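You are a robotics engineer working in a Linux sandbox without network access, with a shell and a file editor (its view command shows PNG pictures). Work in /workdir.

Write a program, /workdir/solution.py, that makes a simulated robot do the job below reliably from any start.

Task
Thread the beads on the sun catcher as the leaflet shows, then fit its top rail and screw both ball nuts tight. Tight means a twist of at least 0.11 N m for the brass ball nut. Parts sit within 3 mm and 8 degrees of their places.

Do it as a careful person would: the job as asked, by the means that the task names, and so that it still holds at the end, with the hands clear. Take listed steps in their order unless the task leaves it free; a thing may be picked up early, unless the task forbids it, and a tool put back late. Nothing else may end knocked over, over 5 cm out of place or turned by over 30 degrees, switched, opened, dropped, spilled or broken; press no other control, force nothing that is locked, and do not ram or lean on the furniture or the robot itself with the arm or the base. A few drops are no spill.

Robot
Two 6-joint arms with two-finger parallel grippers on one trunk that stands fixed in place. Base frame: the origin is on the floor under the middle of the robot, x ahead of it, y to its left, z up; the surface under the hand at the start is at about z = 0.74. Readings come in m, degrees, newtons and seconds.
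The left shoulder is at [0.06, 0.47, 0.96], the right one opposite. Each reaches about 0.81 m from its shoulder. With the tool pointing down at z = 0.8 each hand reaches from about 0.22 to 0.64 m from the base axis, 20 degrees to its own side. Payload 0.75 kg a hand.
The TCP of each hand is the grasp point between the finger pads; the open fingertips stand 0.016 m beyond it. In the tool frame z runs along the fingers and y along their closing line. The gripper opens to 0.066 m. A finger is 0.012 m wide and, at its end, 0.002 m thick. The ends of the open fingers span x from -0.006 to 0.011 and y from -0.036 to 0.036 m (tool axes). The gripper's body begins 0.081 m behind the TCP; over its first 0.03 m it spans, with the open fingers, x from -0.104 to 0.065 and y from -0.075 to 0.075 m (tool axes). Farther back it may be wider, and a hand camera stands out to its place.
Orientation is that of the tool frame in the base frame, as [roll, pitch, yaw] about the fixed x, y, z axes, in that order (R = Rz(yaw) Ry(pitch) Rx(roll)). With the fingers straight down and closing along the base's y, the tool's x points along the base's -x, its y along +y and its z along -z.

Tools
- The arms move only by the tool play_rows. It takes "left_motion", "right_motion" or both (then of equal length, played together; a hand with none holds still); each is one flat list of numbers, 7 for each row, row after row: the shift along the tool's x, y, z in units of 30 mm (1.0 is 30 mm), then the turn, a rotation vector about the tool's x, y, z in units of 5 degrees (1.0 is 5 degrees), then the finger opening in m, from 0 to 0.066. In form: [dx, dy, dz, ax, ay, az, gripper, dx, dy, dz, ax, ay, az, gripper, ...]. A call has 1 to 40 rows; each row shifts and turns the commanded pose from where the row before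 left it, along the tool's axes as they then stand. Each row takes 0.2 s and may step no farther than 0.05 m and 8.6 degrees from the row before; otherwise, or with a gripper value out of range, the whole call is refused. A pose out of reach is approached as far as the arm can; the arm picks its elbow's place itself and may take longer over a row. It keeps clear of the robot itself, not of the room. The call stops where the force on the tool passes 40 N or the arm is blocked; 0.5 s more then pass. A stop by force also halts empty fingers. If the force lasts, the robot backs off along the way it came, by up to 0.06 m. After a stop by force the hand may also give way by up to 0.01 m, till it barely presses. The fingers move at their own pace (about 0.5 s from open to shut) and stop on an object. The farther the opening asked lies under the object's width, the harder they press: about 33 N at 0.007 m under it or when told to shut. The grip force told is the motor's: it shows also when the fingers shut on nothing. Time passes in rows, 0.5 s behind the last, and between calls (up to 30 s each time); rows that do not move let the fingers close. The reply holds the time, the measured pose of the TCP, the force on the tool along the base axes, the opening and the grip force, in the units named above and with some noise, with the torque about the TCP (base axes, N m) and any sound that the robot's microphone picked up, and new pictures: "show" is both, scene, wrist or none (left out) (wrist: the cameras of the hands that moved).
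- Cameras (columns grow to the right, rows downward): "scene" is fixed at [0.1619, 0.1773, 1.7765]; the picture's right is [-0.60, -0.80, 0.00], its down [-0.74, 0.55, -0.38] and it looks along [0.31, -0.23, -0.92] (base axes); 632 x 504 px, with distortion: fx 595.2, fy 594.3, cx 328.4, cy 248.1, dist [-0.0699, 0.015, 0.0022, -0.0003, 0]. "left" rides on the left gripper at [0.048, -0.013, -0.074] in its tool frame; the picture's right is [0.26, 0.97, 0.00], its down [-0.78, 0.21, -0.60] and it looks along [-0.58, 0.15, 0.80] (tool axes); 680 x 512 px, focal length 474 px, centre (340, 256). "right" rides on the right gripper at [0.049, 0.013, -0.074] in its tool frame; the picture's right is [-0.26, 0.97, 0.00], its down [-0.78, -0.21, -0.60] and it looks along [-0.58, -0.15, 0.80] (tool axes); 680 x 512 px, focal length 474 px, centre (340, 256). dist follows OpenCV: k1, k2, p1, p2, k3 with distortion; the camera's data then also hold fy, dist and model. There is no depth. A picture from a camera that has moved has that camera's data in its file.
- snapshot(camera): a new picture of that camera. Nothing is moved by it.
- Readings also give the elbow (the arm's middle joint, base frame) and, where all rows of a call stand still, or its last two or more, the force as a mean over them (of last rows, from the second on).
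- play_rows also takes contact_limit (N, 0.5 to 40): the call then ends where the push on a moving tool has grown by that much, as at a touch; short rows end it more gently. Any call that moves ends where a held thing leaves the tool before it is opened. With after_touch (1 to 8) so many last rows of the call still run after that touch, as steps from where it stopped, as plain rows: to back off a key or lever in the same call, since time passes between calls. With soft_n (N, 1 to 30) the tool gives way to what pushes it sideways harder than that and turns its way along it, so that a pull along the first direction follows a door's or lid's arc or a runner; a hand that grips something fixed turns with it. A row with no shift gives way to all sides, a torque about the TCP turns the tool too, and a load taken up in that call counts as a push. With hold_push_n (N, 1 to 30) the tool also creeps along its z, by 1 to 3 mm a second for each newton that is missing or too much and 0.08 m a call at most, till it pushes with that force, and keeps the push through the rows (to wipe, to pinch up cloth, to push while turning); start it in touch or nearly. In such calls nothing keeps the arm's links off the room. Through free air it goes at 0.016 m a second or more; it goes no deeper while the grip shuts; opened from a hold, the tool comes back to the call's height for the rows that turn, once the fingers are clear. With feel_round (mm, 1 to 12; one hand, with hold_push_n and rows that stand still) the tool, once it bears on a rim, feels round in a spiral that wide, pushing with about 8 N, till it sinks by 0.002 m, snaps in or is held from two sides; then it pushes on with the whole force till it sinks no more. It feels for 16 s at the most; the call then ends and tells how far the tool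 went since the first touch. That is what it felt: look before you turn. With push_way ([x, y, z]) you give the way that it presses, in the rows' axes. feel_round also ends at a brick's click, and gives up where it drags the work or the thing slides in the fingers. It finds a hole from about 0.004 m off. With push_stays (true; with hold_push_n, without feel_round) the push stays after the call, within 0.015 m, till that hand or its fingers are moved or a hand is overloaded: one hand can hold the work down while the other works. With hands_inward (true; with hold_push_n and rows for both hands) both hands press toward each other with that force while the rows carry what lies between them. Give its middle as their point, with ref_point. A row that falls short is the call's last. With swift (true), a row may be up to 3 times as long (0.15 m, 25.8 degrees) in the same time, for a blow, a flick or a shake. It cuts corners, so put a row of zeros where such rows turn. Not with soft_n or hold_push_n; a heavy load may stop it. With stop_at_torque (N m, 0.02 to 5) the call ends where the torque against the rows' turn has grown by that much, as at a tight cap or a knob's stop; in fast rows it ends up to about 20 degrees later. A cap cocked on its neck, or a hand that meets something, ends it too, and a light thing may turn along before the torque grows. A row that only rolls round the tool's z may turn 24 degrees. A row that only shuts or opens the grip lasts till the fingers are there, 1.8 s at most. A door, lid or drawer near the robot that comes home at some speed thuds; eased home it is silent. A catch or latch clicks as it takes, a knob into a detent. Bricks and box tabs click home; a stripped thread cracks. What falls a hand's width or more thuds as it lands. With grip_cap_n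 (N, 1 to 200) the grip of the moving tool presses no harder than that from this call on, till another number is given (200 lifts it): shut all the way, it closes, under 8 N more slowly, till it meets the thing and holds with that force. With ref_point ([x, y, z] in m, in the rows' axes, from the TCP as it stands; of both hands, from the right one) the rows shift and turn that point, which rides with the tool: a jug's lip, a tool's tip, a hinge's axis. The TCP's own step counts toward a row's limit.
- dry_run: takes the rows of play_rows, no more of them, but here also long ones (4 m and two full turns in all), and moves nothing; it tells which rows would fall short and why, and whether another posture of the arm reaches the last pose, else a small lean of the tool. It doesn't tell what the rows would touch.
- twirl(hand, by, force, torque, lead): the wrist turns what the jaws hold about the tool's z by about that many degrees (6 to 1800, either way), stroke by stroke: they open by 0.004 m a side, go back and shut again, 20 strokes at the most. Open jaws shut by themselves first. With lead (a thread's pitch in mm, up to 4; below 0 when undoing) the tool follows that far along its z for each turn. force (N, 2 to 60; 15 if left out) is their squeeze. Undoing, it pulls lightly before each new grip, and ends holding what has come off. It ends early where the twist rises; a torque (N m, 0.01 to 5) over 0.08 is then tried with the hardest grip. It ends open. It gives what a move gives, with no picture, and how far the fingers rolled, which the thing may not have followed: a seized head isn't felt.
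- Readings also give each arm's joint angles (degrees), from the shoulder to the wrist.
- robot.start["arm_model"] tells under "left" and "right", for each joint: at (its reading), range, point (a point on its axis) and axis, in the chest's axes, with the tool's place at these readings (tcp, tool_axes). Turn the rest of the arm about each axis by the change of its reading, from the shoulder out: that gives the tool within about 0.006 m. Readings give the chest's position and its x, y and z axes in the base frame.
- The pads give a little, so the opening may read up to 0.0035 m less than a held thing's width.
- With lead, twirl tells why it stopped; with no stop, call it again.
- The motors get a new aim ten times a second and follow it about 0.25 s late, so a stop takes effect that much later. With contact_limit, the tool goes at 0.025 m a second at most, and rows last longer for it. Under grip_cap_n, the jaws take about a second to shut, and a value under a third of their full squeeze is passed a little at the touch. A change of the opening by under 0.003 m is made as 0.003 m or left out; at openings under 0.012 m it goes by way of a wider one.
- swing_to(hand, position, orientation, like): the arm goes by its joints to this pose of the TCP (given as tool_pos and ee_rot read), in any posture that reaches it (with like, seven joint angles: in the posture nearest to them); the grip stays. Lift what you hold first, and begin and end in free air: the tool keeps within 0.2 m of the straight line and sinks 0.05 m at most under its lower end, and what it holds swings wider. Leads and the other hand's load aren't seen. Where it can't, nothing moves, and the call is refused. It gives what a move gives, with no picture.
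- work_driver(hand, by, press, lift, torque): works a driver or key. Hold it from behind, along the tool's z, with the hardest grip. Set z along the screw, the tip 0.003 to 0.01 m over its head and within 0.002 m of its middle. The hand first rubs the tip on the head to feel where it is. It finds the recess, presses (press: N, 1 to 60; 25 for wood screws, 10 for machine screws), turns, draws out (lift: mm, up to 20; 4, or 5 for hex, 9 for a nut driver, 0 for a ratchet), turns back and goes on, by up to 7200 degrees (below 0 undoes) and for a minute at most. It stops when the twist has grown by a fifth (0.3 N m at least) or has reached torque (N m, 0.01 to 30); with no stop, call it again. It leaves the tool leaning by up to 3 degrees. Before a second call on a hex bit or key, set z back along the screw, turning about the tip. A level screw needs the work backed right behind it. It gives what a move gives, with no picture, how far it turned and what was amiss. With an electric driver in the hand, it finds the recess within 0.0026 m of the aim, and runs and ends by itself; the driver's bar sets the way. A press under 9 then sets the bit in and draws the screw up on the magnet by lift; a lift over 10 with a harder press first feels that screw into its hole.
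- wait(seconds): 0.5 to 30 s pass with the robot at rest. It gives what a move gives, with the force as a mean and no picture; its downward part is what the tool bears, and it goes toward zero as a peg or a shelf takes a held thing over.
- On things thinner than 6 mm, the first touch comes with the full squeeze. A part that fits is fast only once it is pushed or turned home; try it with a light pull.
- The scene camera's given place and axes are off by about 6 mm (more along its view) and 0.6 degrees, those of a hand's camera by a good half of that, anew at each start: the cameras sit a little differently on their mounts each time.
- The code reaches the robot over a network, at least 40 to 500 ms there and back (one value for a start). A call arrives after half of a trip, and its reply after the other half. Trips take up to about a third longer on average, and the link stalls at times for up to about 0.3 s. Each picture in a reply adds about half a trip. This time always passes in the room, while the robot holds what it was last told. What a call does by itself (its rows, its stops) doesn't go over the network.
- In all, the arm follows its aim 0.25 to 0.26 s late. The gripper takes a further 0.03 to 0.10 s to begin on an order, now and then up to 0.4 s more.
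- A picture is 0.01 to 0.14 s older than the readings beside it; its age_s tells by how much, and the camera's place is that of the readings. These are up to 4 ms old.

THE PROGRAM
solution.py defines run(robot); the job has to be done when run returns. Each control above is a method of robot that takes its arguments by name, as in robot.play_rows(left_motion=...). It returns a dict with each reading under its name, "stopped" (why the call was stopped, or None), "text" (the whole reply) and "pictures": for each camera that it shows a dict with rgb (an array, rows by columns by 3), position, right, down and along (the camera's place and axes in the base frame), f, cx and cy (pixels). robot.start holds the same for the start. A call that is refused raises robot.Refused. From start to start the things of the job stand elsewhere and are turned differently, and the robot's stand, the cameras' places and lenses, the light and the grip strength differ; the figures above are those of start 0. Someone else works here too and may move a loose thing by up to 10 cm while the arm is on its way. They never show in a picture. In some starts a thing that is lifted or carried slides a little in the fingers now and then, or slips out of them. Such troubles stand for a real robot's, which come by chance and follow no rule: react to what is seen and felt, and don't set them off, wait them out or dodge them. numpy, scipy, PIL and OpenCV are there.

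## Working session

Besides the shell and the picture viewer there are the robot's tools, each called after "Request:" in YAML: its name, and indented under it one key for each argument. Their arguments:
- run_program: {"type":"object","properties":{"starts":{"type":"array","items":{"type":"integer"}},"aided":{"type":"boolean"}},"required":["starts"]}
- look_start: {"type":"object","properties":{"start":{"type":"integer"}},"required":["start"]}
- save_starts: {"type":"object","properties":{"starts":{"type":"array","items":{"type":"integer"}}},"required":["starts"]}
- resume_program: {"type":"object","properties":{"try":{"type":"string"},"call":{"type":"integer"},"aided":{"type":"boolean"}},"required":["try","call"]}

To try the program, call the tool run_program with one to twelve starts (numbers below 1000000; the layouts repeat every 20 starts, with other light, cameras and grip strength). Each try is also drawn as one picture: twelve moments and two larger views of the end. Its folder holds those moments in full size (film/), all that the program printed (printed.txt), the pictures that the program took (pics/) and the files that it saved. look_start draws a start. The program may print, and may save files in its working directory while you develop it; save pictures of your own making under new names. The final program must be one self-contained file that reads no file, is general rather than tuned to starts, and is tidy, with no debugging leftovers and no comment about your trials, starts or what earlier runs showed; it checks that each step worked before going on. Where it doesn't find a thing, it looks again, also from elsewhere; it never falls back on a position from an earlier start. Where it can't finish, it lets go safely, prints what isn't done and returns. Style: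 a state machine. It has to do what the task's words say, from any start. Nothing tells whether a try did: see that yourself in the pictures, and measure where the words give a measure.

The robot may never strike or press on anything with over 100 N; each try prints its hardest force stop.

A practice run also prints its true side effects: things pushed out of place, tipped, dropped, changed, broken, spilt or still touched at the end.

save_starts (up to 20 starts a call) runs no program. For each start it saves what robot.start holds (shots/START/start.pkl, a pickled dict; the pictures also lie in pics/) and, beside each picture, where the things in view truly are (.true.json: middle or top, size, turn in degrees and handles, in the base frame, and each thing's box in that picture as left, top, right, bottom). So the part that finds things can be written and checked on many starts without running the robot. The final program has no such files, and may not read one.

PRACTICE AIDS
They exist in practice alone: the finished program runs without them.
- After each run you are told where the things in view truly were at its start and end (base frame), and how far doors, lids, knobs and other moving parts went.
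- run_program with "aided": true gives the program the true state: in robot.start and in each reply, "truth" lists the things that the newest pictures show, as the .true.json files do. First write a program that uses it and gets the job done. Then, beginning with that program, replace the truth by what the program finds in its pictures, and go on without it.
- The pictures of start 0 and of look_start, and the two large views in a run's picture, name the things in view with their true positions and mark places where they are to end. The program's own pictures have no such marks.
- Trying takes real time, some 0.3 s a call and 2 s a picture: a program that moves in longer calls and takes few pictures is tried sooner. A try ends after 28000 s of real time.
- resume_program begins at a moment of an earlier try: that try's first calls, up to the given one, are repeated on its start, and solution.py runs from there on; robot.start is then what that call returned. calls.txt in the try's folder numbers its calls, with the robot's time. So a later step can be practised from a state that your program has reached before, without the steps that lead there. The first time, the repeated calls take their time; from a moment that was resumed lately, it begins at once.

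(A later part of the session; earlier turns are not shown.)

Request:
run_program:
  starts: [40,41,42,43,44,45,46,47,48,49,50,51]

```text
start 40: the program ran to its end; ended at 1864 s after 882 calls; force stops 0; side effects: none; picture: runs/033_start40/film.png
truly, at the start (base frame, m): sun catcher frame middle [0.582, -0.07, 0.812], turned -94.0 degrees; big blue round bead middle [0.572, 0.186, 0.755], turned 157.0 degrees; big green bicone bead middle [0.449, 0.019, 0.75], turned -25.0 degrees; big yellow round bead middle [0.455, -0.215, 0.75], turned 106.0 degrees; big red barrel bead middle [0.544, -0.284, 0.755], turned 140.0 degrees; big purple bicone bead middle [0.421, 0.113, 0.75], turned -84.0 degrees; big green bicone bead middle [0.416, -0.409, 0.755], turned -36.0 degrees; big yellow round bead middle [0.416, 0.268, 0.75], turned -57.0 degrees; big orange round bead middle [0.522, -0.349, 0.755], turned -44.0 degrees; big blue round bead middle [0.52, 0.137, 0.755], turned 141.0 degrees; big red barrel bead middle [0.544, -0.206, 0.75], turned -89.0 degrees; big blue round bead middle [0.47, 0.156, 0.755], turned 36.0 degrees; big green bicone bead middle [0.456, 0.328, 0.75], turned 50.0 degrees; big yellow round bead middle [0.54, 0.073, 0.75], turned 1.0 degrees; big red barrel bead middle [0.488, 0.28, 0.755], turned -90.0 degrees; big purple bicone bead middle [0.473, -0.442, 0.755], turned -26.0 degrees
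truly, at the end (base frame, m): sun catcher frame middle [0.349, -0.091, 0.812], turned -92.0 degrees; big blue round bead middle [0.348, -0.13, 0.772], turned 164.0 degrees; big green bicone bead middle [0.35, -0.051, 0.792], turned 65.0 degrees; big yellow round bead middle [0.35, -0.051, 0.812], turned -17.0 degrees; big red barrel bead middle [0.348, -0.13, 0.832], turned -166.0 degrees; big purple bicone bead middle [0.347, -0.13, 0.852], turned -20.0 degrees; big green bicone bead middle [0.348, -0.13, 0.792], turned -42.0 degrees; big yellow round bead middle [0.349, -0.09, 0.792], turned 65.0 degrees; big orange round bead middle [0.349, -0.09, 0.812], turned -23.0 degrees; big blue round bead middle [0.349, -0.09, 0.832], turned 165.0 degrees; big red barrel bead middle [0.349, -0.09, 0.852], turned -32.0 degrees; big blue round bead middle [0.35, -0.051, 0.772], turned 15.0 degrees; big green bicone bead middle [0.349, -0.09, 0.772], turned -168.0 degrees; big yellow round bead middle [0.348, -0.13, 0.812], turned 3.0 degrees; big red barrel bead middle [0.351, -0.051, 0.832], turned 140.0 degrees; big purple bicone bead middle [0.351, -0.051, 0.852], turned -116.0 degrees
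The nut at 88 mm took a twist of 0.23 N m.
The nut at -88 mm took a twist of 0.19 N m.
The sun catcher is assembled.

start 41: the program ran to its end; ended at 1952 s after 986 calls; force stops 0; side effects: none; picture: runs/033_start41/film.png
truly, at the start (base frame, m): sun catcher frame middle [0.51, -0.047, 0.812], turned -126.0 degrees; big blue round bead middle [0.489, 0.264, 0.755], turned -5.0 degrees; big green bicone bead middle [0.509, 0.121, 0.75], turned 53.0 degrees; big yellow round bead middle [0.388, -0.168, 0.75], turned -111.0 degrees; big red barrel bead middle [0.391, -0.284, 0.755], turned -90.0 degrees; big purple bicone bead middle [0.47, 0.204, 0.755], turned -86.0 degrees; big green bicone bead middle [0.396, -0.357, 0.755], turned 167.0 degrees; big yellow round bead middle [0.491, 0.376, 0.75], turned 14.0 degrees; big orange round bead middle [0.44, -0.286, 0.755], turned -90.0 degrees; big blue round bead middle [0.434, 0.25, 0.755], turned -123.0 degrees; big red barrel bead middle [0.437, -0.243, 0.755], turned 119.0 degrees; big blue round bead middle [0.519, 0.207, 0.755], turned -65.0 degrees; big green bicone bead middle [0.365, 0.259, 0.75], turned 172.0 degrees; big yellow round bead middle [0.398, 0.105, 0.75], turned 108.0 degrees; big red barrel bead middle [0.362, 0.318, 0.75], turned -104.0 degrees; big purple bicone bead middle [0.336, -0.207, 0.75], turned 155.0 degrees
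truly, at the end (base frame, m): sun catcher frame middle [0.379, -0.063, 0.812], turned 141.0 degrees; big blue round bead middle [0.347, -0.038, 0.772], turned -112.0 degrees; big green bicone bead middle [0.347, -0.038, 0.792], turned 26.0 degrees; big yellow round bead middle [0.409, -0.088, 0.812], turned 113.0 degrees; big red barrel bead middle [0.347, -0.038, 0.832], turned 26.0 degrees; big purple bicone bead middle [0.347, -0.037, 0.852], turned 174.0 degrees; big green bicone bead middle [0.409, -0.088, 0.792], turned -71.0 degrees; big yellow round bead middle [0.379, -0.063, 0.792], turned -114.0 degrees; big orange round bead middle [0.378, -0.063, 0.812], turned 33.0 degrees; big blue round bead middle [0.409, -0.088, 0.772], turned 8.0 degrees; big red barrel bead middle [0.378, -0.063, 0.852], turned -101.0 degrees; big blue round bead middle [0.378, -0.063, 0.832], turned -146.0 degrees; big green bicone bead middle [0.378, -0.063, 0.772], turned -46.0 degrees; big yellow round bead middle [0.347, -0.038, 0.812], turned -109.0 degrees; big red barrel bead middle [0.409, -0.088, 0.832], turned 14.0 degrees; big purple bicone bead middle [0.409, -0.088, 0.852], turned -68.0 degrees
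The nut at 88 mm took a twist of 0.21 N m.
The nut at -88 mm took a twist of 0.23 N m.
The sun catcher is assembled.

start 42: the program ran to its end; ended at 2433 s after 1065 calls; force stops 0; side effects: none; picture: runs/033_start42/film.png
truly, at the start (base frame, m): sun catcher frame middle [0.431, -0.149, 0.812], turned 59.0 degrees; big blue round bead middle [0.371, 0.149, 0.75], turned -91.0 degrees; big green bicone bead middle [0.325, 0.017, 0.75], turned 124.0 degrees; big yellow round bead middle [0.413, -0.315, 0.755], turned 115.0 degrees; big red barrel bead middle [0.483, -0.309, 0.755], turned -26.0 degrees; big purple bicone bead middle [0.492, 0.019, 0.75], turned -153.0 degrees; big green bicone bead middle [0.334, -0.324, 0.75], turned 102.0 degrees; big yellow round bead middle [0.499, 0.235, 0.755], turned 83.0 degrees; big orange round bead middle [0.395, -0.37, 0.755], turned 114.0 degrees; big blue round bead middle [0.421, 0.022, 0.75], turned 138.0 degrees; big red barrel bead middle [0.485, -0.405, 0.755], turned -69.0 degrees; big blue round bead middle [0.446, 0.159, 0.755], turned 140.0 degrees; big green bicone bead middle [0.404, 0.242, 0.755], turned -172.0 degrees; big yellow round bead middle [0.509, 0.15, 0.755], turned -136.0 degrees; big red barrel bead middle [0.467, 0.236, 0.755], turned -54.0 degrees; big purple bicone bead middle [0.337, -0.503, 0.751], turned 10.0 degrees
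truly, at the end (base frame, m): sun catcher frame middle [0.308, -0.119, 0.812], turned 87.0 degrees; big blue round bead middle [0.31, -0.08, 0.772], turned 56.0 degrees; big green bicone bead middle [0.31, -0.08, 0.792], turned -162.0 degrees; big yellow round bead middle [0.307, -0.119, 0.792], turned -77.0 degrees; big red barrel bead middle [0.31, -0.08, 0.832], turned -102.0 degrees; big purple bicone bead middle [0.31, -0.08, 0.852], turned 175.0 degrees; big green bicone bead middle [0.308, -0.119, 0.772], turned -160.0 degrees; big yellow round bead middle [0.31, -0.08, 0.812], turned 161.0 degrees; big orange round bead middle [0.308, -0.119, 0.812], turned -147.0 degrees; big blue round bead middle [0.307, -0.119, 0.832], turned 159.0 degrees; big red barrel bead middle [0.306, -0.159, 0.832], turned -93.0 degrees; big blue round bead middle [0.306, -0.159, 0.772], turned -171.0 degrees; big green bicone bead middle [0.306, -0.159, 0.792], turned 166.0 degrees; big yellow round bead middle [0.306, -0.159, 0.812], turned -110.0 degrees; big red barrel bead middle [0.307, -0.119, 0.852], turned 114.0 degrees; big purple bicone bead middle [0.306, -0.159, 0.852], turned 25.0 degrees
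Setback: the right arm stopped: stopped in row 12 (right hand): the held thing left the tool; the commanded pose is now the measured one.
Setback: the rail didn't come up.
The nut at 88 mm took a twist of 0.22 N m.
The nut at -88 mm took a twist of 0.21 N m.
The sun catcher is assembled.

start 43: the program ran to its end; ended at 1765 s after 962 calls; force stops 0; side effects: none; picture: runs/033_start43/film.png
truly, at the start (base frame, m): sun catcher frame middle [0.411, -0.082, 0.812], turned -142.0 degrees; big blue round bead middle [0.416, 0.2, 0.755], turned -90.0 degrees; big green bicone bead middle [0.368, 0.143, 0.755], turned -111.0 degrees; big yellow round bead middle [0.34, -0.279, 0.755], turned -90.0 degrees; big red barrel bead middle [0.356, -0.36, 0.755], turned -76.0 degrees; big purple bicone bead middle [0.363, 0.071, 0.75], turned -60.0 degrees; big green bicone bead middle [0.365, -0.44, 0.755], turned -80.0 degrees; big yellow round bead middle [0.394, 0.291, 0.755], turned 4.0 degrees; big orange round bead middle [0.371, -0.212, 0.75], turned 53.0 degrees; big blue round bead middle [0.371, 0.204, 0.755], turned -90.0 degrees; big red barrel bead middle [0.411, -0.262, 0.755], turned 156.0 degrees; big blue round bead middle [0.472, 0.213, 0.755], turned 23.0 degrees; big green bicone bead middle [0.312, 0.136, 0.75], turned 56.0 degrees; big yellow round bead middle [0.458, 0.128, 0.755], turned -169.0 degrees; big red barrel bead middle [0.466, 0.329, 0.75], turned 35.0 degrees; big purple bicone bead middle [0.447, -0.443, 0.755], turned 101.0 degrees
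truly, at the end (base frame, m): sun catcher frame middle [0.274, -0.084, 0.812], turned -87.0 degrees; big blue round bead middle [0.272, -0.044, 0.772], turned 152.0 degrees; big green bicone bead middle [0.276, -0.124, 0.792], turned 7.0 degrees; big yellow round bead middle [0.276, -0.124, 0.812], turned -66.0 degrees; big red barrel bead middle [0.277, -0.124, 0.832], turned -39.0 degrees; big purple bicone bead middle [0.272, -0.044, 0.852], turned 42.0 degrees; big green bicone bead middle [0.274, -0.084, 0.772], turned -117.0 degrees; big yellow round bead middle [0.274, -0.084, 0.792], turned 152.0 degrees; big orange round bead middle [0.274, -0.084, 0.812], turned 2.0 degrees; big blue round bead middle [0.276, -0.124, 0.772], turned 41.0 degrees; big red barrel bead middle [0.272, -0.044, 0.832], turned -131.0 degrees; big blue round bead middle [0.274, -0.084, 0.832], turned 118.0 degrees; big green bicone bead middle [0.272, -0.044, 0.792], turned 111.0 degrees; big yellow round bead middle [0.272, -0.044, 0.812], turned -7.0 degrees; big red barrel bead middle [0.274, -0.084, 0.852], turned -171.0 degrees; big purple bicone bead middle [0.276, -0.124, 0.852], turned 81.0 degrees
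Setback: the blue bead isn't where it was.
The nut at 88 mm took a twist of 0.21 N m.
The nut at -88 mm took a twist of 0.24 N m.
The sun catcher is assembled.

start 44: the program ran to its end; ended at 2155 s after 992 calls; force stops 0; side effects: none; picture: runs/033_start44/film.png
truly, at the start (base frame, m): sun catcher frame middle [0.44, 0.012, 0.812], turned -31.0 degrees; big blue round bead middle [0.524, 0.214, 0.755], turned 36.0 degrees; big green bicone bead middle [0.408, 0.21, 0.755], turned 85.0 degrees; big yellow round bead middle [0.436, -0.32, 0.755], turned 57.0 degrees; big red barrel bead middle [0.45, -0.12, 0.75], turned -161.0 degrees; big purple bicone bead middle [0.479, 0.159, 0.755], turned -33.0 degrees; big green bicone bead middle [0.441, -0.438, 0.75], turned 103.0 degrees; big yellow round bead middle [0.477, 0.32, 0.755], turned 175.0 degrees; big orange round bead middle [0.433, -0.236, 0.755], turned -41.0 degrees; big blue round bead middle [0.456, 0.216, 0.755], turned -77.0 degrees; big red barrel bead middle [0.393, -0.3, 0.755], turned 116.0 degrees; big blue round bead middle [0.502, 0.26, 0.755], turned -176.0 degrees; big green bicone bead middle [0.422, 0.277, 0.755], turned 155.0 degrees; big yellow round bead middle [0.36, 0.151, 0.75], turned -163.0 degrees; big red barrel bead middle [0.378, 0.381, 0.75], turned 21.0 degrees; big purple bicone bead middle [0.333, -0.316, 0.75], turned 155.0 degrees
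truly, at the end (base frame, m): sun catcher frame middle [0.288, -0.102, 0.812], turned -90.0 degrees; big blue round bead middle [0.287, -0.102, 0.832], turned -14.0 degrees; big green bicone bead middle [0.288, -0.142, 0.792], turned -125.0 degrees; big yellow round bead middle [0.288, -0.062, 0.812], turned 46.0 degrees; big red barrel bead middle [0.287, -0.102, 0.852], turned -83.0 degrees; big purple bicone bead middle [0.288, -0.142, 0.852], turned 19.0 degrees; big green bicone bead middle [0.288, -0.102, 0.772], turned 50.0 degrees; big yellow round bead middle [0.288, -0.102, 0.792], turned -72.0 degrees; big orange round bead middle [0.287, -0.102, 0.812], turned -31.0 degrees; big blue round bead middle [0.288, -0.142, 0.772], turned 91.0 degrees; big red barrel bead middle [0.288, -0.142, 0.832], turned 148.0 degrees; big blue round bead middle [0.287, -0.062, 0.772], turned 84.0 degrees; big green bicone bead middle [0.287, -0.062, 0.792], turned 7.0 degrees; big yellow round bead middle [0.288, -0.142, 0.812], turned 18.0 degrees; big red barrel bead middle [0.288, -0.062, 0.832], turned -136.0 degrees; big purple bicone bead middle [0.288, -0.062, 0.852], turned 171.0 degrees
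The nut at 88 mm took a twist of 0.21 N m.
The nut at -88 mm took a twist of 0.24 N m.
The sun catcher is assembled.

start 45: the program ran to its end; ended at 2059 s after 1040 calls; force stops 0; side effects: none; picture: runs/033_start45/film.png
truly, at the start (base frame, m): sun catcher frame middle [0.379, -0.097, 0.812], turned -162.0 degrees; big blue round bead middle [0.45, 0.198, 0.755], turned 84.0 degrees; big green bicone bead middle [0.358, 0.146, 0.755], turned -58.0 degrees; big yellow round bead middle [0.324, -0.21, 0.75], turned -81.0 degrees; big red barrel bead middle [0.457, -0.33, 0.755], turned -19.0 degrees; big purple bicone bead middle [0.418, 0.131, 0.755], turned -90.0 degrees; big green bicone bead middle [0.359, -0.43, 0.755], turned 180.0 degrees; big yellow round bead middle [0.464, 0.286, 0.755], turned 12.0 degrees; big orange round bead middle [0.408, -0.31, 0.755], turned -17.0 degrees; big blue round bead middle [0.396, 0.194, 0.755], turned 115.0 degrees; big red barrel bead middle [0.333, -0.273, 0.755], turned -148.0 degrees; big blue round bead middle [0.374, 0.044, 0.75], turned 39.0 degrees; big green bicone bead middle [0.482, 0.33, 0.75], turned 10.0 degrees; big yellow round bead middle [0.455, 0.15, 0.755], turned -6.0 degrees; big red barrel bead middle [0.404, 0.289, 0.755], turned -127.0 degrees; big purple bicone bead middle [0.28, -0.259, 0.75], turned 66.0 degrees
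truly, at the end (base frame, m): sun catcher frame middle [0.348, -0.067, 0.812], turned 146.0 degrees; big blue round bead middle [0.381, -0.089, 0.772], turned -67.0 degrees; big green bicone bead middle [0.381, -0.09, 0.792], turned 84.0 degrees; big yellow round bead middle [0.315, -0.044, 0.812], turned 117.0 degrees; big red barrel bead middle [0.348, -0.067, 0.852], turned 153.0 degrees; big purple bicone bead middle [0.38, -0.089, 0.852], turned 158.0 degrees; big green bicone bead middle [0.348, -0.067, 0.772], turned 126.0 degrees; big yellow round bead middle [0.348, -0.067, 0.792], turned -103.0 degrees; big orange round bead middle [0.348, -0.067, 0.812], turned -60.0 degrees; big blue round bead middle [0.315, -0.044, 0.772], turned -24.0 degrees; big red barrel bead middle [0.38, -0.089, 0.832], turned 156.0 degrees; big blue round bead middle [0.348, -0.067, 0.832], turned 158.0 degrees; big green bicone bead middle [0.315, -0.044, 0.792], turned -100.0 degrees; big yellow round bead middle [0.38, -0.089, 0.812], turned 99.0 degrees; big red barrel bead middle [0.314, -0.044, 0.832], turned 131.0 degrees; big purple bicone bead middle [0.315, -0.044, 0.852], turned 179.0 degrees
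Setback: the blue bead isn't where it was.
The nut at 88 mm took a twist of 0.22 N m.
The nut at -88 mm took a twist of 0.21 N m.
The sun catcher is assembled.

start 46: the program ran to its end; ended at 2801 s after 1484 calls; force stops 0; side effects: none; picture: runs/033_start46/film.png
truly, at the start (base frame, m): sun catcher frame middle [0.456, -0.01, 0.812], turned 16.0 degrees; big blue round bead middle [0.458, 0.253, 0.755], turned 122.0 degrees; big green bicone bead middle [0.543, 0.119, 0.75], turned -158.0 degrees; big yellow round bead middle [0.463, -0.21, 0.755], turned 21.0 degrees; big red barrel bead middle [0.515, -0.281, 0.755], turned -161.0 degrees; big purple bicone bead middle [0.421, 0.183, 0.75], turned 67.0 degrees; big green bicone bead middle [0.55, -0.358, 0.755], turned 129.0 degrees; big yellow round bead middle [0.575, 0.215, 0.755], turned -63.0 degrees; big orange round bead middle [0.421, -0.162, 0.75], turned 4.0 degrees; big blue round bead middle [0.474, 0.185, 0.755], turned -163.0 degrees; big red barrel bead middle [0.431, -0.289, 0.755], turned -79.0 degrees; big blue round bead middle [0.479, 0.122, 0.75], turned -35.0 degrees; big green bicone bead middle [0.434, 0.381, 0.75], turned 66.0 degrees; big yellow round bead middle [0.53, 0.205, 0.755], turned -124.0 degrees; big red barrel bead middle [0.552, 0.381, 0.75], turned -141.0 degrees; big purple bicone bead middle [0.396, -0.438, 0.75], turned 86.0 degrees
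truly, at the end (base frame, m): sun catcher frame middle [0.401, -0.058, 0.812], turned -45.0 degrees; big blue round bead middle [0.373, -0.03, 0.772], turned -96.0 degrees; big green bicone bead middle [0.429, -0.086, 0.792], turned -140.0 degrees; big yellow round bead middle [0.401, -0.057, 0.792], turned 10.0 degrees; big red barrel bead middle [0.429, -0.086, 0.832], turned 175.0 degrees; big purple bicone bead middle [0.43, -0.086, 0.852], turned -95.0 degrees; big green bicone bead middle [0.373, -0.03, 0.792], turned 121.0 degrees; big yellow round bead middle [0.429, -0.086, 0.812], turned -154.0 degrees; big orange round bead middle [0.401, -0.057, 0.812], turned 30.0 degrees; big blue round bead middle [0.429, -0.086, 0.772], turned 86.0 degrees; big red barrel bead middle [0.373, -0.029, 0.832], turned -167.0 degrees; big blue round bead middle [0.401, -0.057, 0.832], turned -14.0 degrees; big green bicone bead middle [0.401, -0.058, 0.772], turned -123.0 degrees; big yellow round bead middle [0.373, -0.03, 0.812], turned 166.0 degrees; big red barrel bead middle [0.401, -0.057, 0.852], turned 47.0 degrees; big purple bicone bead middle [0.373, -0.029, 0.852], turned -32.0 degrees
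Setback: the left arm stopped: out of reach.
Setback: the left arm stopped: stopped in row 5 (left hand): the held thing left the tool; the commanded pose is now the measured one.
Setback: the right arm stopped: stopped in row 6 (right hand): the held thing left the tool; the commanded pose is now the measured one.
Setback: the rail isn't in the fingers.
Setback: the rail isn't in the fingers.
Setback: the rail isn't in the fingers.
Setback: the rail isn't in the fingers.
The nut at 88 mm took a twist of 0.19 N m.
The nut at -88 mm took a twist of 0.17 N m.
The sun catcher is assembled.

start 47: the program ran to its end; ended at 1897 s after 1014 calls; force stops 0; side effects: none; picture: runs/033_start47/film.png
truly, at the start (base frame, m): sun catcher frame middle [0.404, -0.077, 0.812], turned 155.0 degrees; big blue round bead middle [0.401, 0.201, 0.755], turned -89.0 degrees; big green bicone bead middle [0.367, 0.148, 0.755], turned -3.0 degrees; big yellow round bead middle [0.374, -0.375, 0.755], turned 107.0 degrees; big red barrel bead middle [0.329, -0.253, 0.755], turned -94.0 degrees; big purple bicone bead middle [0.452, 0.076, 0.75], turned -38.0 degrees; big green bicone bead middle [0.363, -0.455, 0.755], turned 86.0 degrees; big yellow round bead middle [0.455, 0.268, 0.755], turned -89.0 degrees; big orange round bead middle [0.414, -0.253, 0.755], turned -107.0 degrees; big blue round bead middle [0.357, 0.205, 0.755], turned -89.0 degrees; big red barrel bead middle [0.336, -0.206, 0.75], turned -13.0 degrees; big blue round bead middle [0.453, 0.2, 0.755], turned -89.0 degrees; big green bicone bead middle [0.351, 0.295, 0.755], turned 133.0 degrees; big yellow round bead middle [0.364, 0.07, 0.75], turned -93.0 degrees; big red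 barrel bead middle [0.405, 0.269, 0.755], turned -89.0 degrees; big purple bicone bead middle [0.418, -0.448, 0.755], turned -109.0 degrees
truly, at the end (base frame, m): sun catcher frame middle [0.352, -0.071, 0.812], turned 147.0 degrees; big blue round bead middle [0.385, -0.093, 0.772], turned 86.0 degrees; big green bicone bead middle [0.385, -0.092, 0.792], turned 178.0 degrees; big yellow round bead middle [0.352, -0.071, 0.792], turned 70.0 degrees; big red barrel bead middle [0.386, -0.093, 0.832], turned -37.0 degrees; big purple bicone bead middle [0.386, -0.093, 0.852], turned 24.0 degrees; big green bicone bead middle [0.352, -0.071, 0.772], turned 155.0 degrees; big yellow round bead middle [0.318, -0.049, 0.812], turned 106.0 degrees; big orange round bead middle [0.353, -0.071, 0.812], turned -43.0 degrees; big blue round bead middle [0.319, -0.049, 0.772], turned 126.0 degrees; big red barrel bead middle [0.353, -0.07, 0.852], turned 44.0 degrees; big blue round bead middle [0.353, -0.071, 0.832], turned 140.0 degrees; big green bicone bead middle [0.319, -0.048, 0.792], turned 38.0 degrees; big yellow round bead middle [0.386, -0.093, 0.812], turned -44.0 degrees; big red barrel bead middle [0.318, -0.049, 0.832], turned 96.0 degrees; big purple bicone bead middle [0.319, -0.049, 0.852], turned 152.0 degrees
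Setback: the frame isn't where it was.
The nut at 88 mm took a twist of 0.17 N m.
The nut at -88 mm took a twist of 0.21 N m.
The sun catcher is assembled.

start 48: the program ran to its end; ended at 1919 s after 911 calls; force stops 0; side effects: none; picture: runs/033_start48/film.png
truly, at the start (base frame, m): sun catcher frame middle [0.376, -0.048, 0.812], turned 11.0 degrees; big blue round bead middle [0.437, 0.121, 0.75], turned -87.0 degrees; big green bicone bead middle [0.391, 0.124, 0.75], turned -180.0 degrees; big yellow round bead middle [0.373, -0.216, 0.755], turned 172.0 degrees; big purple bicone bead middle [0.323, 0.125, 0.75], turned -17.0 degrees; big green bicone bead middle [0.426, -0.338, 0.755], turned -116.0 degrees; big yellow round bead middle [0.517, 0.381, 0.75], turned -65.0 degrees; big orange round bead middle [0.449, -0.234, 0.755], turned -172.0 degrees; big blue round bead middle [0.408, 0.254, 0.755], turned -153.0 degrees; big red barrel bead middle [0.344, -0.154, 0.75], turned -47.0 degrees; big blue round bead middle [0.467, 0.248, 0.755], turned -90.0 degrees; big green bicone bead middle [0.316, 0.272, 0.75], turned -89.0 degrees; big yellow round bead middle [0.458, 0.205, 0.755], turned -166.0 degrees; big red barrel bead middle [0.316, 0.38, 0.75], turned 119.0 degrees; big purple bicone bead middle [0.452, -0.392, 0.755], turned -107.0 degrees; top rail middle [0.493, -0.3, 0.75], turned -90.0 degrees
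truly, at the end (base frame, m): sun catcher frame middle [0.349, -0.062, 0.812], turned -29.0 degrees; big blue round bead middle [0.348, -0.061, 0.832], turned -8.0 degrees; big green bicone bead middle [0.383, -0.081, 0.792], turned -166.0 degrees; big yellow round bead middle [0.349, -0.062, 0.792], turned -75.0 degrees; big red barrel bead middle [0.384, -0.08, 0.832], turned 24.0 degrees; big purple bicone bead middle [0.384, -0.08, 0.852], turned 69.0 degrees; big green bicone bead middle [0.313, -0.042, 0.792], turned -151.0 degrees; big yellow round bead middle [0.313, -0.042, 0.812], turned 99.0 degrees; big orange round bead middle [0.349, -0.062, 0.812], turned 132.0 degrees; big blue round bead middle [0.314, -0.042, 0.772], turned 51.0 degrees; big red barrel bead middle [0.349, -0.061, 0.852], turned 139.0 degrees; big blue round bead middle [0.383, -0.081, 0.772], turned -15.0 degrees; big green bicone bead middle [0.349, -0.061, 0.772], turned 74.0 degrees; big yellow round bead middle [0.384, -0.08, 0.812], turned 6.0 degrees; big red barrel bead middle [0.313, -0.042, 0.832], turned -49.0 degrees; big purple bicone bead middle [0.313, -0.042, 0.852], turned 139.0 degrees
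The nut at 88 mm took a twist of 0.21 N m.
The nut at -88 mm took a twist of 0.23 N m.
The sun catcher is assembled.

start 49: the program ran to its end; ended at 1970 s after 954 calls; force stops 0; side effects: none; picture: runs/033_start49/film.png
truly, at the start (base frame, m): sun catcher frame middle [0.482, -0.116, 0.812], turned -176.0 degrees; big blue round bead middle [0.419, 0.205, 0.755], turned -78.0 degrees; big green bicone bead middle [0.38, 0.056, 0.75], turned -23.0 degrees; big yellow round bead middle [0.392, -0.358, 0.755], turned 65.0 degrees; big red barrel bead middle [0.385, -0.209, 0.75], turned -134.0 degrees; big purple bicone bead middle [0.467, 0.072, 0.75], turned 21.0 degrees; big green bicone bead middle [0.473, -0.44, 0.755], turned -112.0 degrees; big yellow round bead middle [0.363, 0.155, 0.75], turned -68.0 degrees; big orange round bead middle [0.491, -0.285, 0.755], turned -87.0 degrees; big blue round bead middle [0.422, 0.159, 0.755], turned 75.0 degrees; big red barrel bead middle [0.44, -0.329, 0.755], turned 144.0 degrees; big blue round bead middle [0.517, 0.198, 0.755], turned -90.0 degrees; big green bicone bead middle [0.376, 0.318, 0.751], turned -111.0 degrees; big yellow round bead middle [0.492, 0.116, 0.755], turned -83.0 degrees; big red barrel bead middle [0.502, 0.236, 0.755], turned 5.0 degrees; big purple bicone bead middle [0.37, -0.446, 0.755], turned -63.0 degrees
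truly, at the end (base frame, m): sun catcher frame middle [0.38, -0.073, 0.812], turned 140.0 degrees; big blue round bead middle [0.349, -0.048, 0.772], turned 122.0 degrees; big green bicone bead middle [0.41, -0.099, 0.792], turned 49.0 degrees; big yellow round bead middle [0.38, -0.073, 0.792], turned 6.0 degrees; big red barrel bead middle [0.411, -0.098, 0.832], turned -99.0 degrees; big purple bicone bead middle [0.349, -0.047, 0.852], turned 100.0 degrees; big green bicone bead middle [0.35, -0.048, 0.792], turned 137.0 degrees; big yellow round bead middle [0.349, -0.047, 0.812], turned 116.0 degrees; big orange round bead middle [0.379, -0.073, 0.812], turned 163.0 degrees; big blue round bead middle [0.41, -0.099, 0.772], turned -103.0 degrees; big red barrel bead middle [0.349, -0.047, 0.832], turned 82.0 degrees; big blue round bead middle [0.379, -0.073, 0.832], turned 124.0 degrees; big green bicone bead middle [0.379, -0.073, 0.772], turned 11.0 degrees; big yellow round bead middle [0.41, -0.098, 0.812], turned -58.0 degrees; big red barrel bead middle [0.379, -0.073, 0.852], turned -168.0 degrees; big purple bicone bead middle [0.411, -0.098, 0.852], turned 62.0 degrees
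The nut at 88 mm took a twist of 0.24 N m.
The nut at -88 mm took a twist of 0.23 N m.
The sun catcher is assembled.

start 50: the program ran to its end; ended at 1736 s after 937 calls; force stops 0; side effects: none; picture: runs/033_start50/film.png
truly, at the start (base frame, m): sun catcher frame middle [0.371, -0.008, 0.812], turned -7.0 degrees; big blue round bead middle [0.366, 0.25, 0.755], turned -90.0 degrees; big green bicone bead middle [0.407, 0.245, 0.755], turned -90.0 degrees; big yellow round bead middle [0.29, -0.229, 0.755], turned -90.0 degrees; big red barrel bead middle [0.285, -0.157, 0.75], turned -7.0 degrees; big purple bicone bead middle [0.406, 0.119, 0.75], turned 84.0 degrees; big green bicone bead middle [0.315, -0.403, 0.755], turned -139.0 degrees; big yellow round bead middle [0.311, 0.333, 0.755], turned 31.0 degrees; big orange round bead middle [0.391, -0.209, 0.755], turned 149.0 degrees; big blue round bead middle [0.332, 0.105, 0.75], turned 57.0 degrees; big red barrel bead middle [0.353, -0.288, 0.755], turned 73.0 degrees; big blue round bead middle [0.36, 0.205, 0.755], turned -74.0 degrees; big green bicone bead middle [0.39, 0.378, 0.75], turned -30.0 degrees; big yellow round bead middle [0.28, 0.1, 0.75], turned -24.0 degrees; big red barrel bead middle [0.441, 0.381, 0.75], turned -157.0 degrees; big purple bicone bead middle [0.391, -0.4, 0.755], turned 58.0 degrees
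truly, at the end (base frame, m): sun catcher frame middle [0.318, -0.047, 0.812], turned -31.0 degrees; big blue round bead middle [0.284, -0.026, 0.772], turned 146.0 degrees; big green bicone bead middle [0.352, -0.068, 0.792], turned 90.0 degrees; big yellow round bead middle [0.284, -0.027, 0.812], turned -127.0 degrees; big red barrel bead middle [0.318, -0.046, 0.852], turned 48.0 degrees; big purple bicone bead middle [0.352, -0.067, 0.852], turned 159.0 degrees; big green bicone bead middle [0.318, -0.047, 0.772], turned -77.0 degrees; big yellow round bead middle [0.318, -0.047, 0.792], turned 134.0 degrees; big orange round bead middle [0.318, -0.047, 0.812], turned -152.0 degrees; big blue round bead middle [0.318, -0.047, 0.832], turned -105.0 degrees; big red barrel bead middle [0.352, -0.067, 0.832], turned 13.0 degrees; big blue round bead middle [0.352, -0.068, 0.772], turned 125.0 degrees; big green bicone bead middle [0.284, -0.027, 0.792], turned 90.0 degrees; big yellow round bead middle [0.352, -0.067, 0.812], turned -123.0 degrees; big red barrel bead middle [0.284, -0.027, 0.832], turned -25.0 degrees; big purple bicone bead middle [0.284, -0.026, 0.852], turned -38.0 degrees
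The nut at 88 mm took a twist of 0.19 N m.
The nut at -88 mm took a twist of 0.20 N m.
The sun catcher is assembled.

start 51: the program ran to its end; ended at 2418 s after 1233 calls; force stops 0; side effects: none; picture: runs/033_start51/film.png
truly, at the start (base frame, m): sun catcher frame middle [0.491, -0.043, 0.812], turned 2.0 degrees; big blue round bead middle [0.555, 0.195, 0.755], turned -92.0 degrees; big green bicone bead middle [0.5, 0.07, 0.75], turned 75.0 degrees; big yellow round bead middle [0.538, -0.334, 0.755], turned 80.0 degrees; big red barrel bead middle [0.48, -0.299, 0.755], turned -178.0 degrees; big purple bicone bead middle [0.544, 0.126, 0.755], turned 164.0 degrees; big green bicone bead middle [0.379, -0.293, 0.75], turned -112.0 degrees; big yellow round bead middle [0.628, 0.078, 0.75], turned -110.0 degrees; big orange round bead middle [0.531, -0.277, 0.755], turned 34.0 degrees; big blue round bead middle [0.513, 0.217, 0.755], turned -94.0 degrees; big red barrel bead middle [0.542, -0.208, 0.75], turned 178.0 degrees; big blue round bead middle [0.567, 0.074, 0.75], turned 164.0 degrees; big green bicone bead middle [0.352, 0.299, 0.75], turned -83.0 degrees; big yellow round bead middle [0.448, 0.045, 0.75], turned -95.0 degrees; big red barrel bead middle [0.454, 0.331, 0.75], turned -176.0 degrees; big purple bicone bead middle [0.454, -0.444, 0.755], turned 49.0 degrees
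truly, at the end (base frame, m): sun catcher frame middle [0.334, -0.088, 0.812], turned 81.0 degrees; big blue round bead middle [0.329, -0.127, 0.772], turned 155.0 degrees; big green bicone bead middle [0.34, -0.049, 0.792], turned 141.0 degrees; big yellow round bead middle [0.335, -0.088, 0.792], turned 123.0 degrees; big red barrel bead middle [0.341, -0.049, 0.832], turned 152.0 degrees; big purple bicone bead middle [0.341, -0.049, 0.852], turned -123.0 degrees; big green bicone bead middle [0.328, -0.127, 0.792], turned -97.0 degrees; big yellow round bead middle [0.328, -0.127, 0.812], turned 157.0 degrees; big orange round bead middle [0.335, -0.088, 0.812], turned -62.0 degrees; big blue round bead middle [0.34, -0.049, 0.772], turned 173.0 degrees; big red barrel bead middle [0.334, -0.088, 0.852], turned -109.0 degrees; big blue round bead middle [0.335, -0.088, 0.832], turned -152.0 degrees; big green bicone bead middle [0.335, -0.088, 0.772], turned 78.0 degrees; big yellow round bead middle [0.34, -0.049, 0.812], turned -2.0 degrees; big red barrel bead middle [0.328, -0.127, 0.832], turned 37.0 degrees; big purple bicone bead middle [0.328, -0.127, 0.852], turned -8.0 degrees
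Setback: the blue bead isn't where it was.
The nut at 88 mm took a twist of 0.16 N m.
Setback: the nut isn't in its place.
The nut at -88 mm took a twist of 0.18 N m.
The sun catcher is assembled.
```

View /workdir/runs/033_start51/film.png

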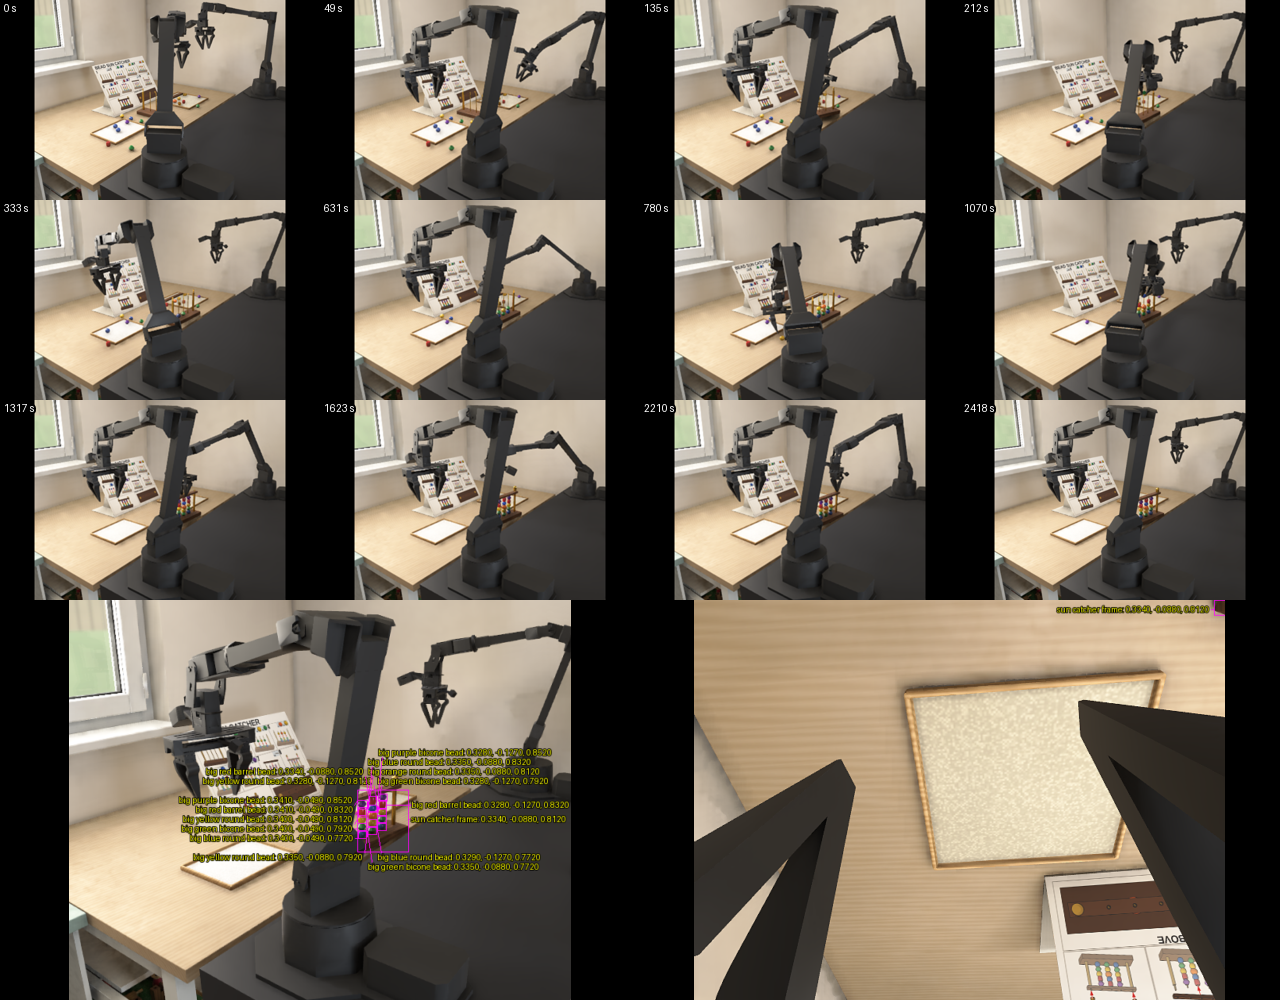

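```bash
cd /workdir && ls runs/033_start51 runs/033_start51/film && ls runs/033_start51/pics | wc -l && ls runs/033_start51/pics | tail -8 && tail -12 runs/033_start51/calls.txt | cut -c1-200; df -h . | tail -1
```

```text
runs/033_start51:
calls.txt
film
film.png
pics
printed.txt
solution.py

runs/033_start51/film:
00_0s.png
01_49s.png
02_135s.png
03_212s.png
04_333s.png
05_631s.png
06_780s.png
07_1070s.png
08_1317s.png
09_1623s.png
10_2210s.png
11_2418s.png
688
978_right.json
978_right.png
981_right.json
981_right.png
984_right.json
984_right.png
987_right.json
987_right.png
1222 2398.3 s play_rows
1223 2399.4 s play_rows
1224 2400.6 s play_rows
1225 2401.7 s play_rows
1226 2402.9 s play_rows
1227 2404.0 s play_rows
1228 2405.8 s play_rows
1229 2407.3 s play_rows
1230 2412.5 s play_rows
1231 2414.2 s play_rows
1232 2415.8 s play_rows
1233 2417.9 s play_rows
/dev/vda        252G   15G   67G  18% /
```

```bash
cd /workdir && cat > tmp/last.py <<'E'
import glob,os,sys,cv2,numpy as np
runs=sorted(glob.glob('runs/'+sys.argv[1]))
a,b=int(sys.argv[2]),int(sys.argv[3])
tiles=[]
for r in runs[a:b]:
    ps=sorted(glob.glob(r+'/pics/*_right.png'),key=lambda p:int(os.path.basename(p).split('_')[0]))
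    im=cv2.imread(ps[-1])[::-1,::-1].copy()
    cv2.putText(im,r.split('_')[-1]+' '+os.path.basename(ps[-1]),(5,25),0,0.8,(0,0,255),2)
    tiles.append(im)
while len(tiles)%3: tiles.append(tiles[0]*0)
cv2.imwrite(sys.argv[4],np.vstack([np.hstack(tiles[i:i+3]) for i in range(0,len(tiles),3)]))
E
python tmp/last.py '033*' 0 6 tmp/l1.png; python tmp/last.py '033*' 6 12 tmp/l2.png
```

```text
(no output)
```

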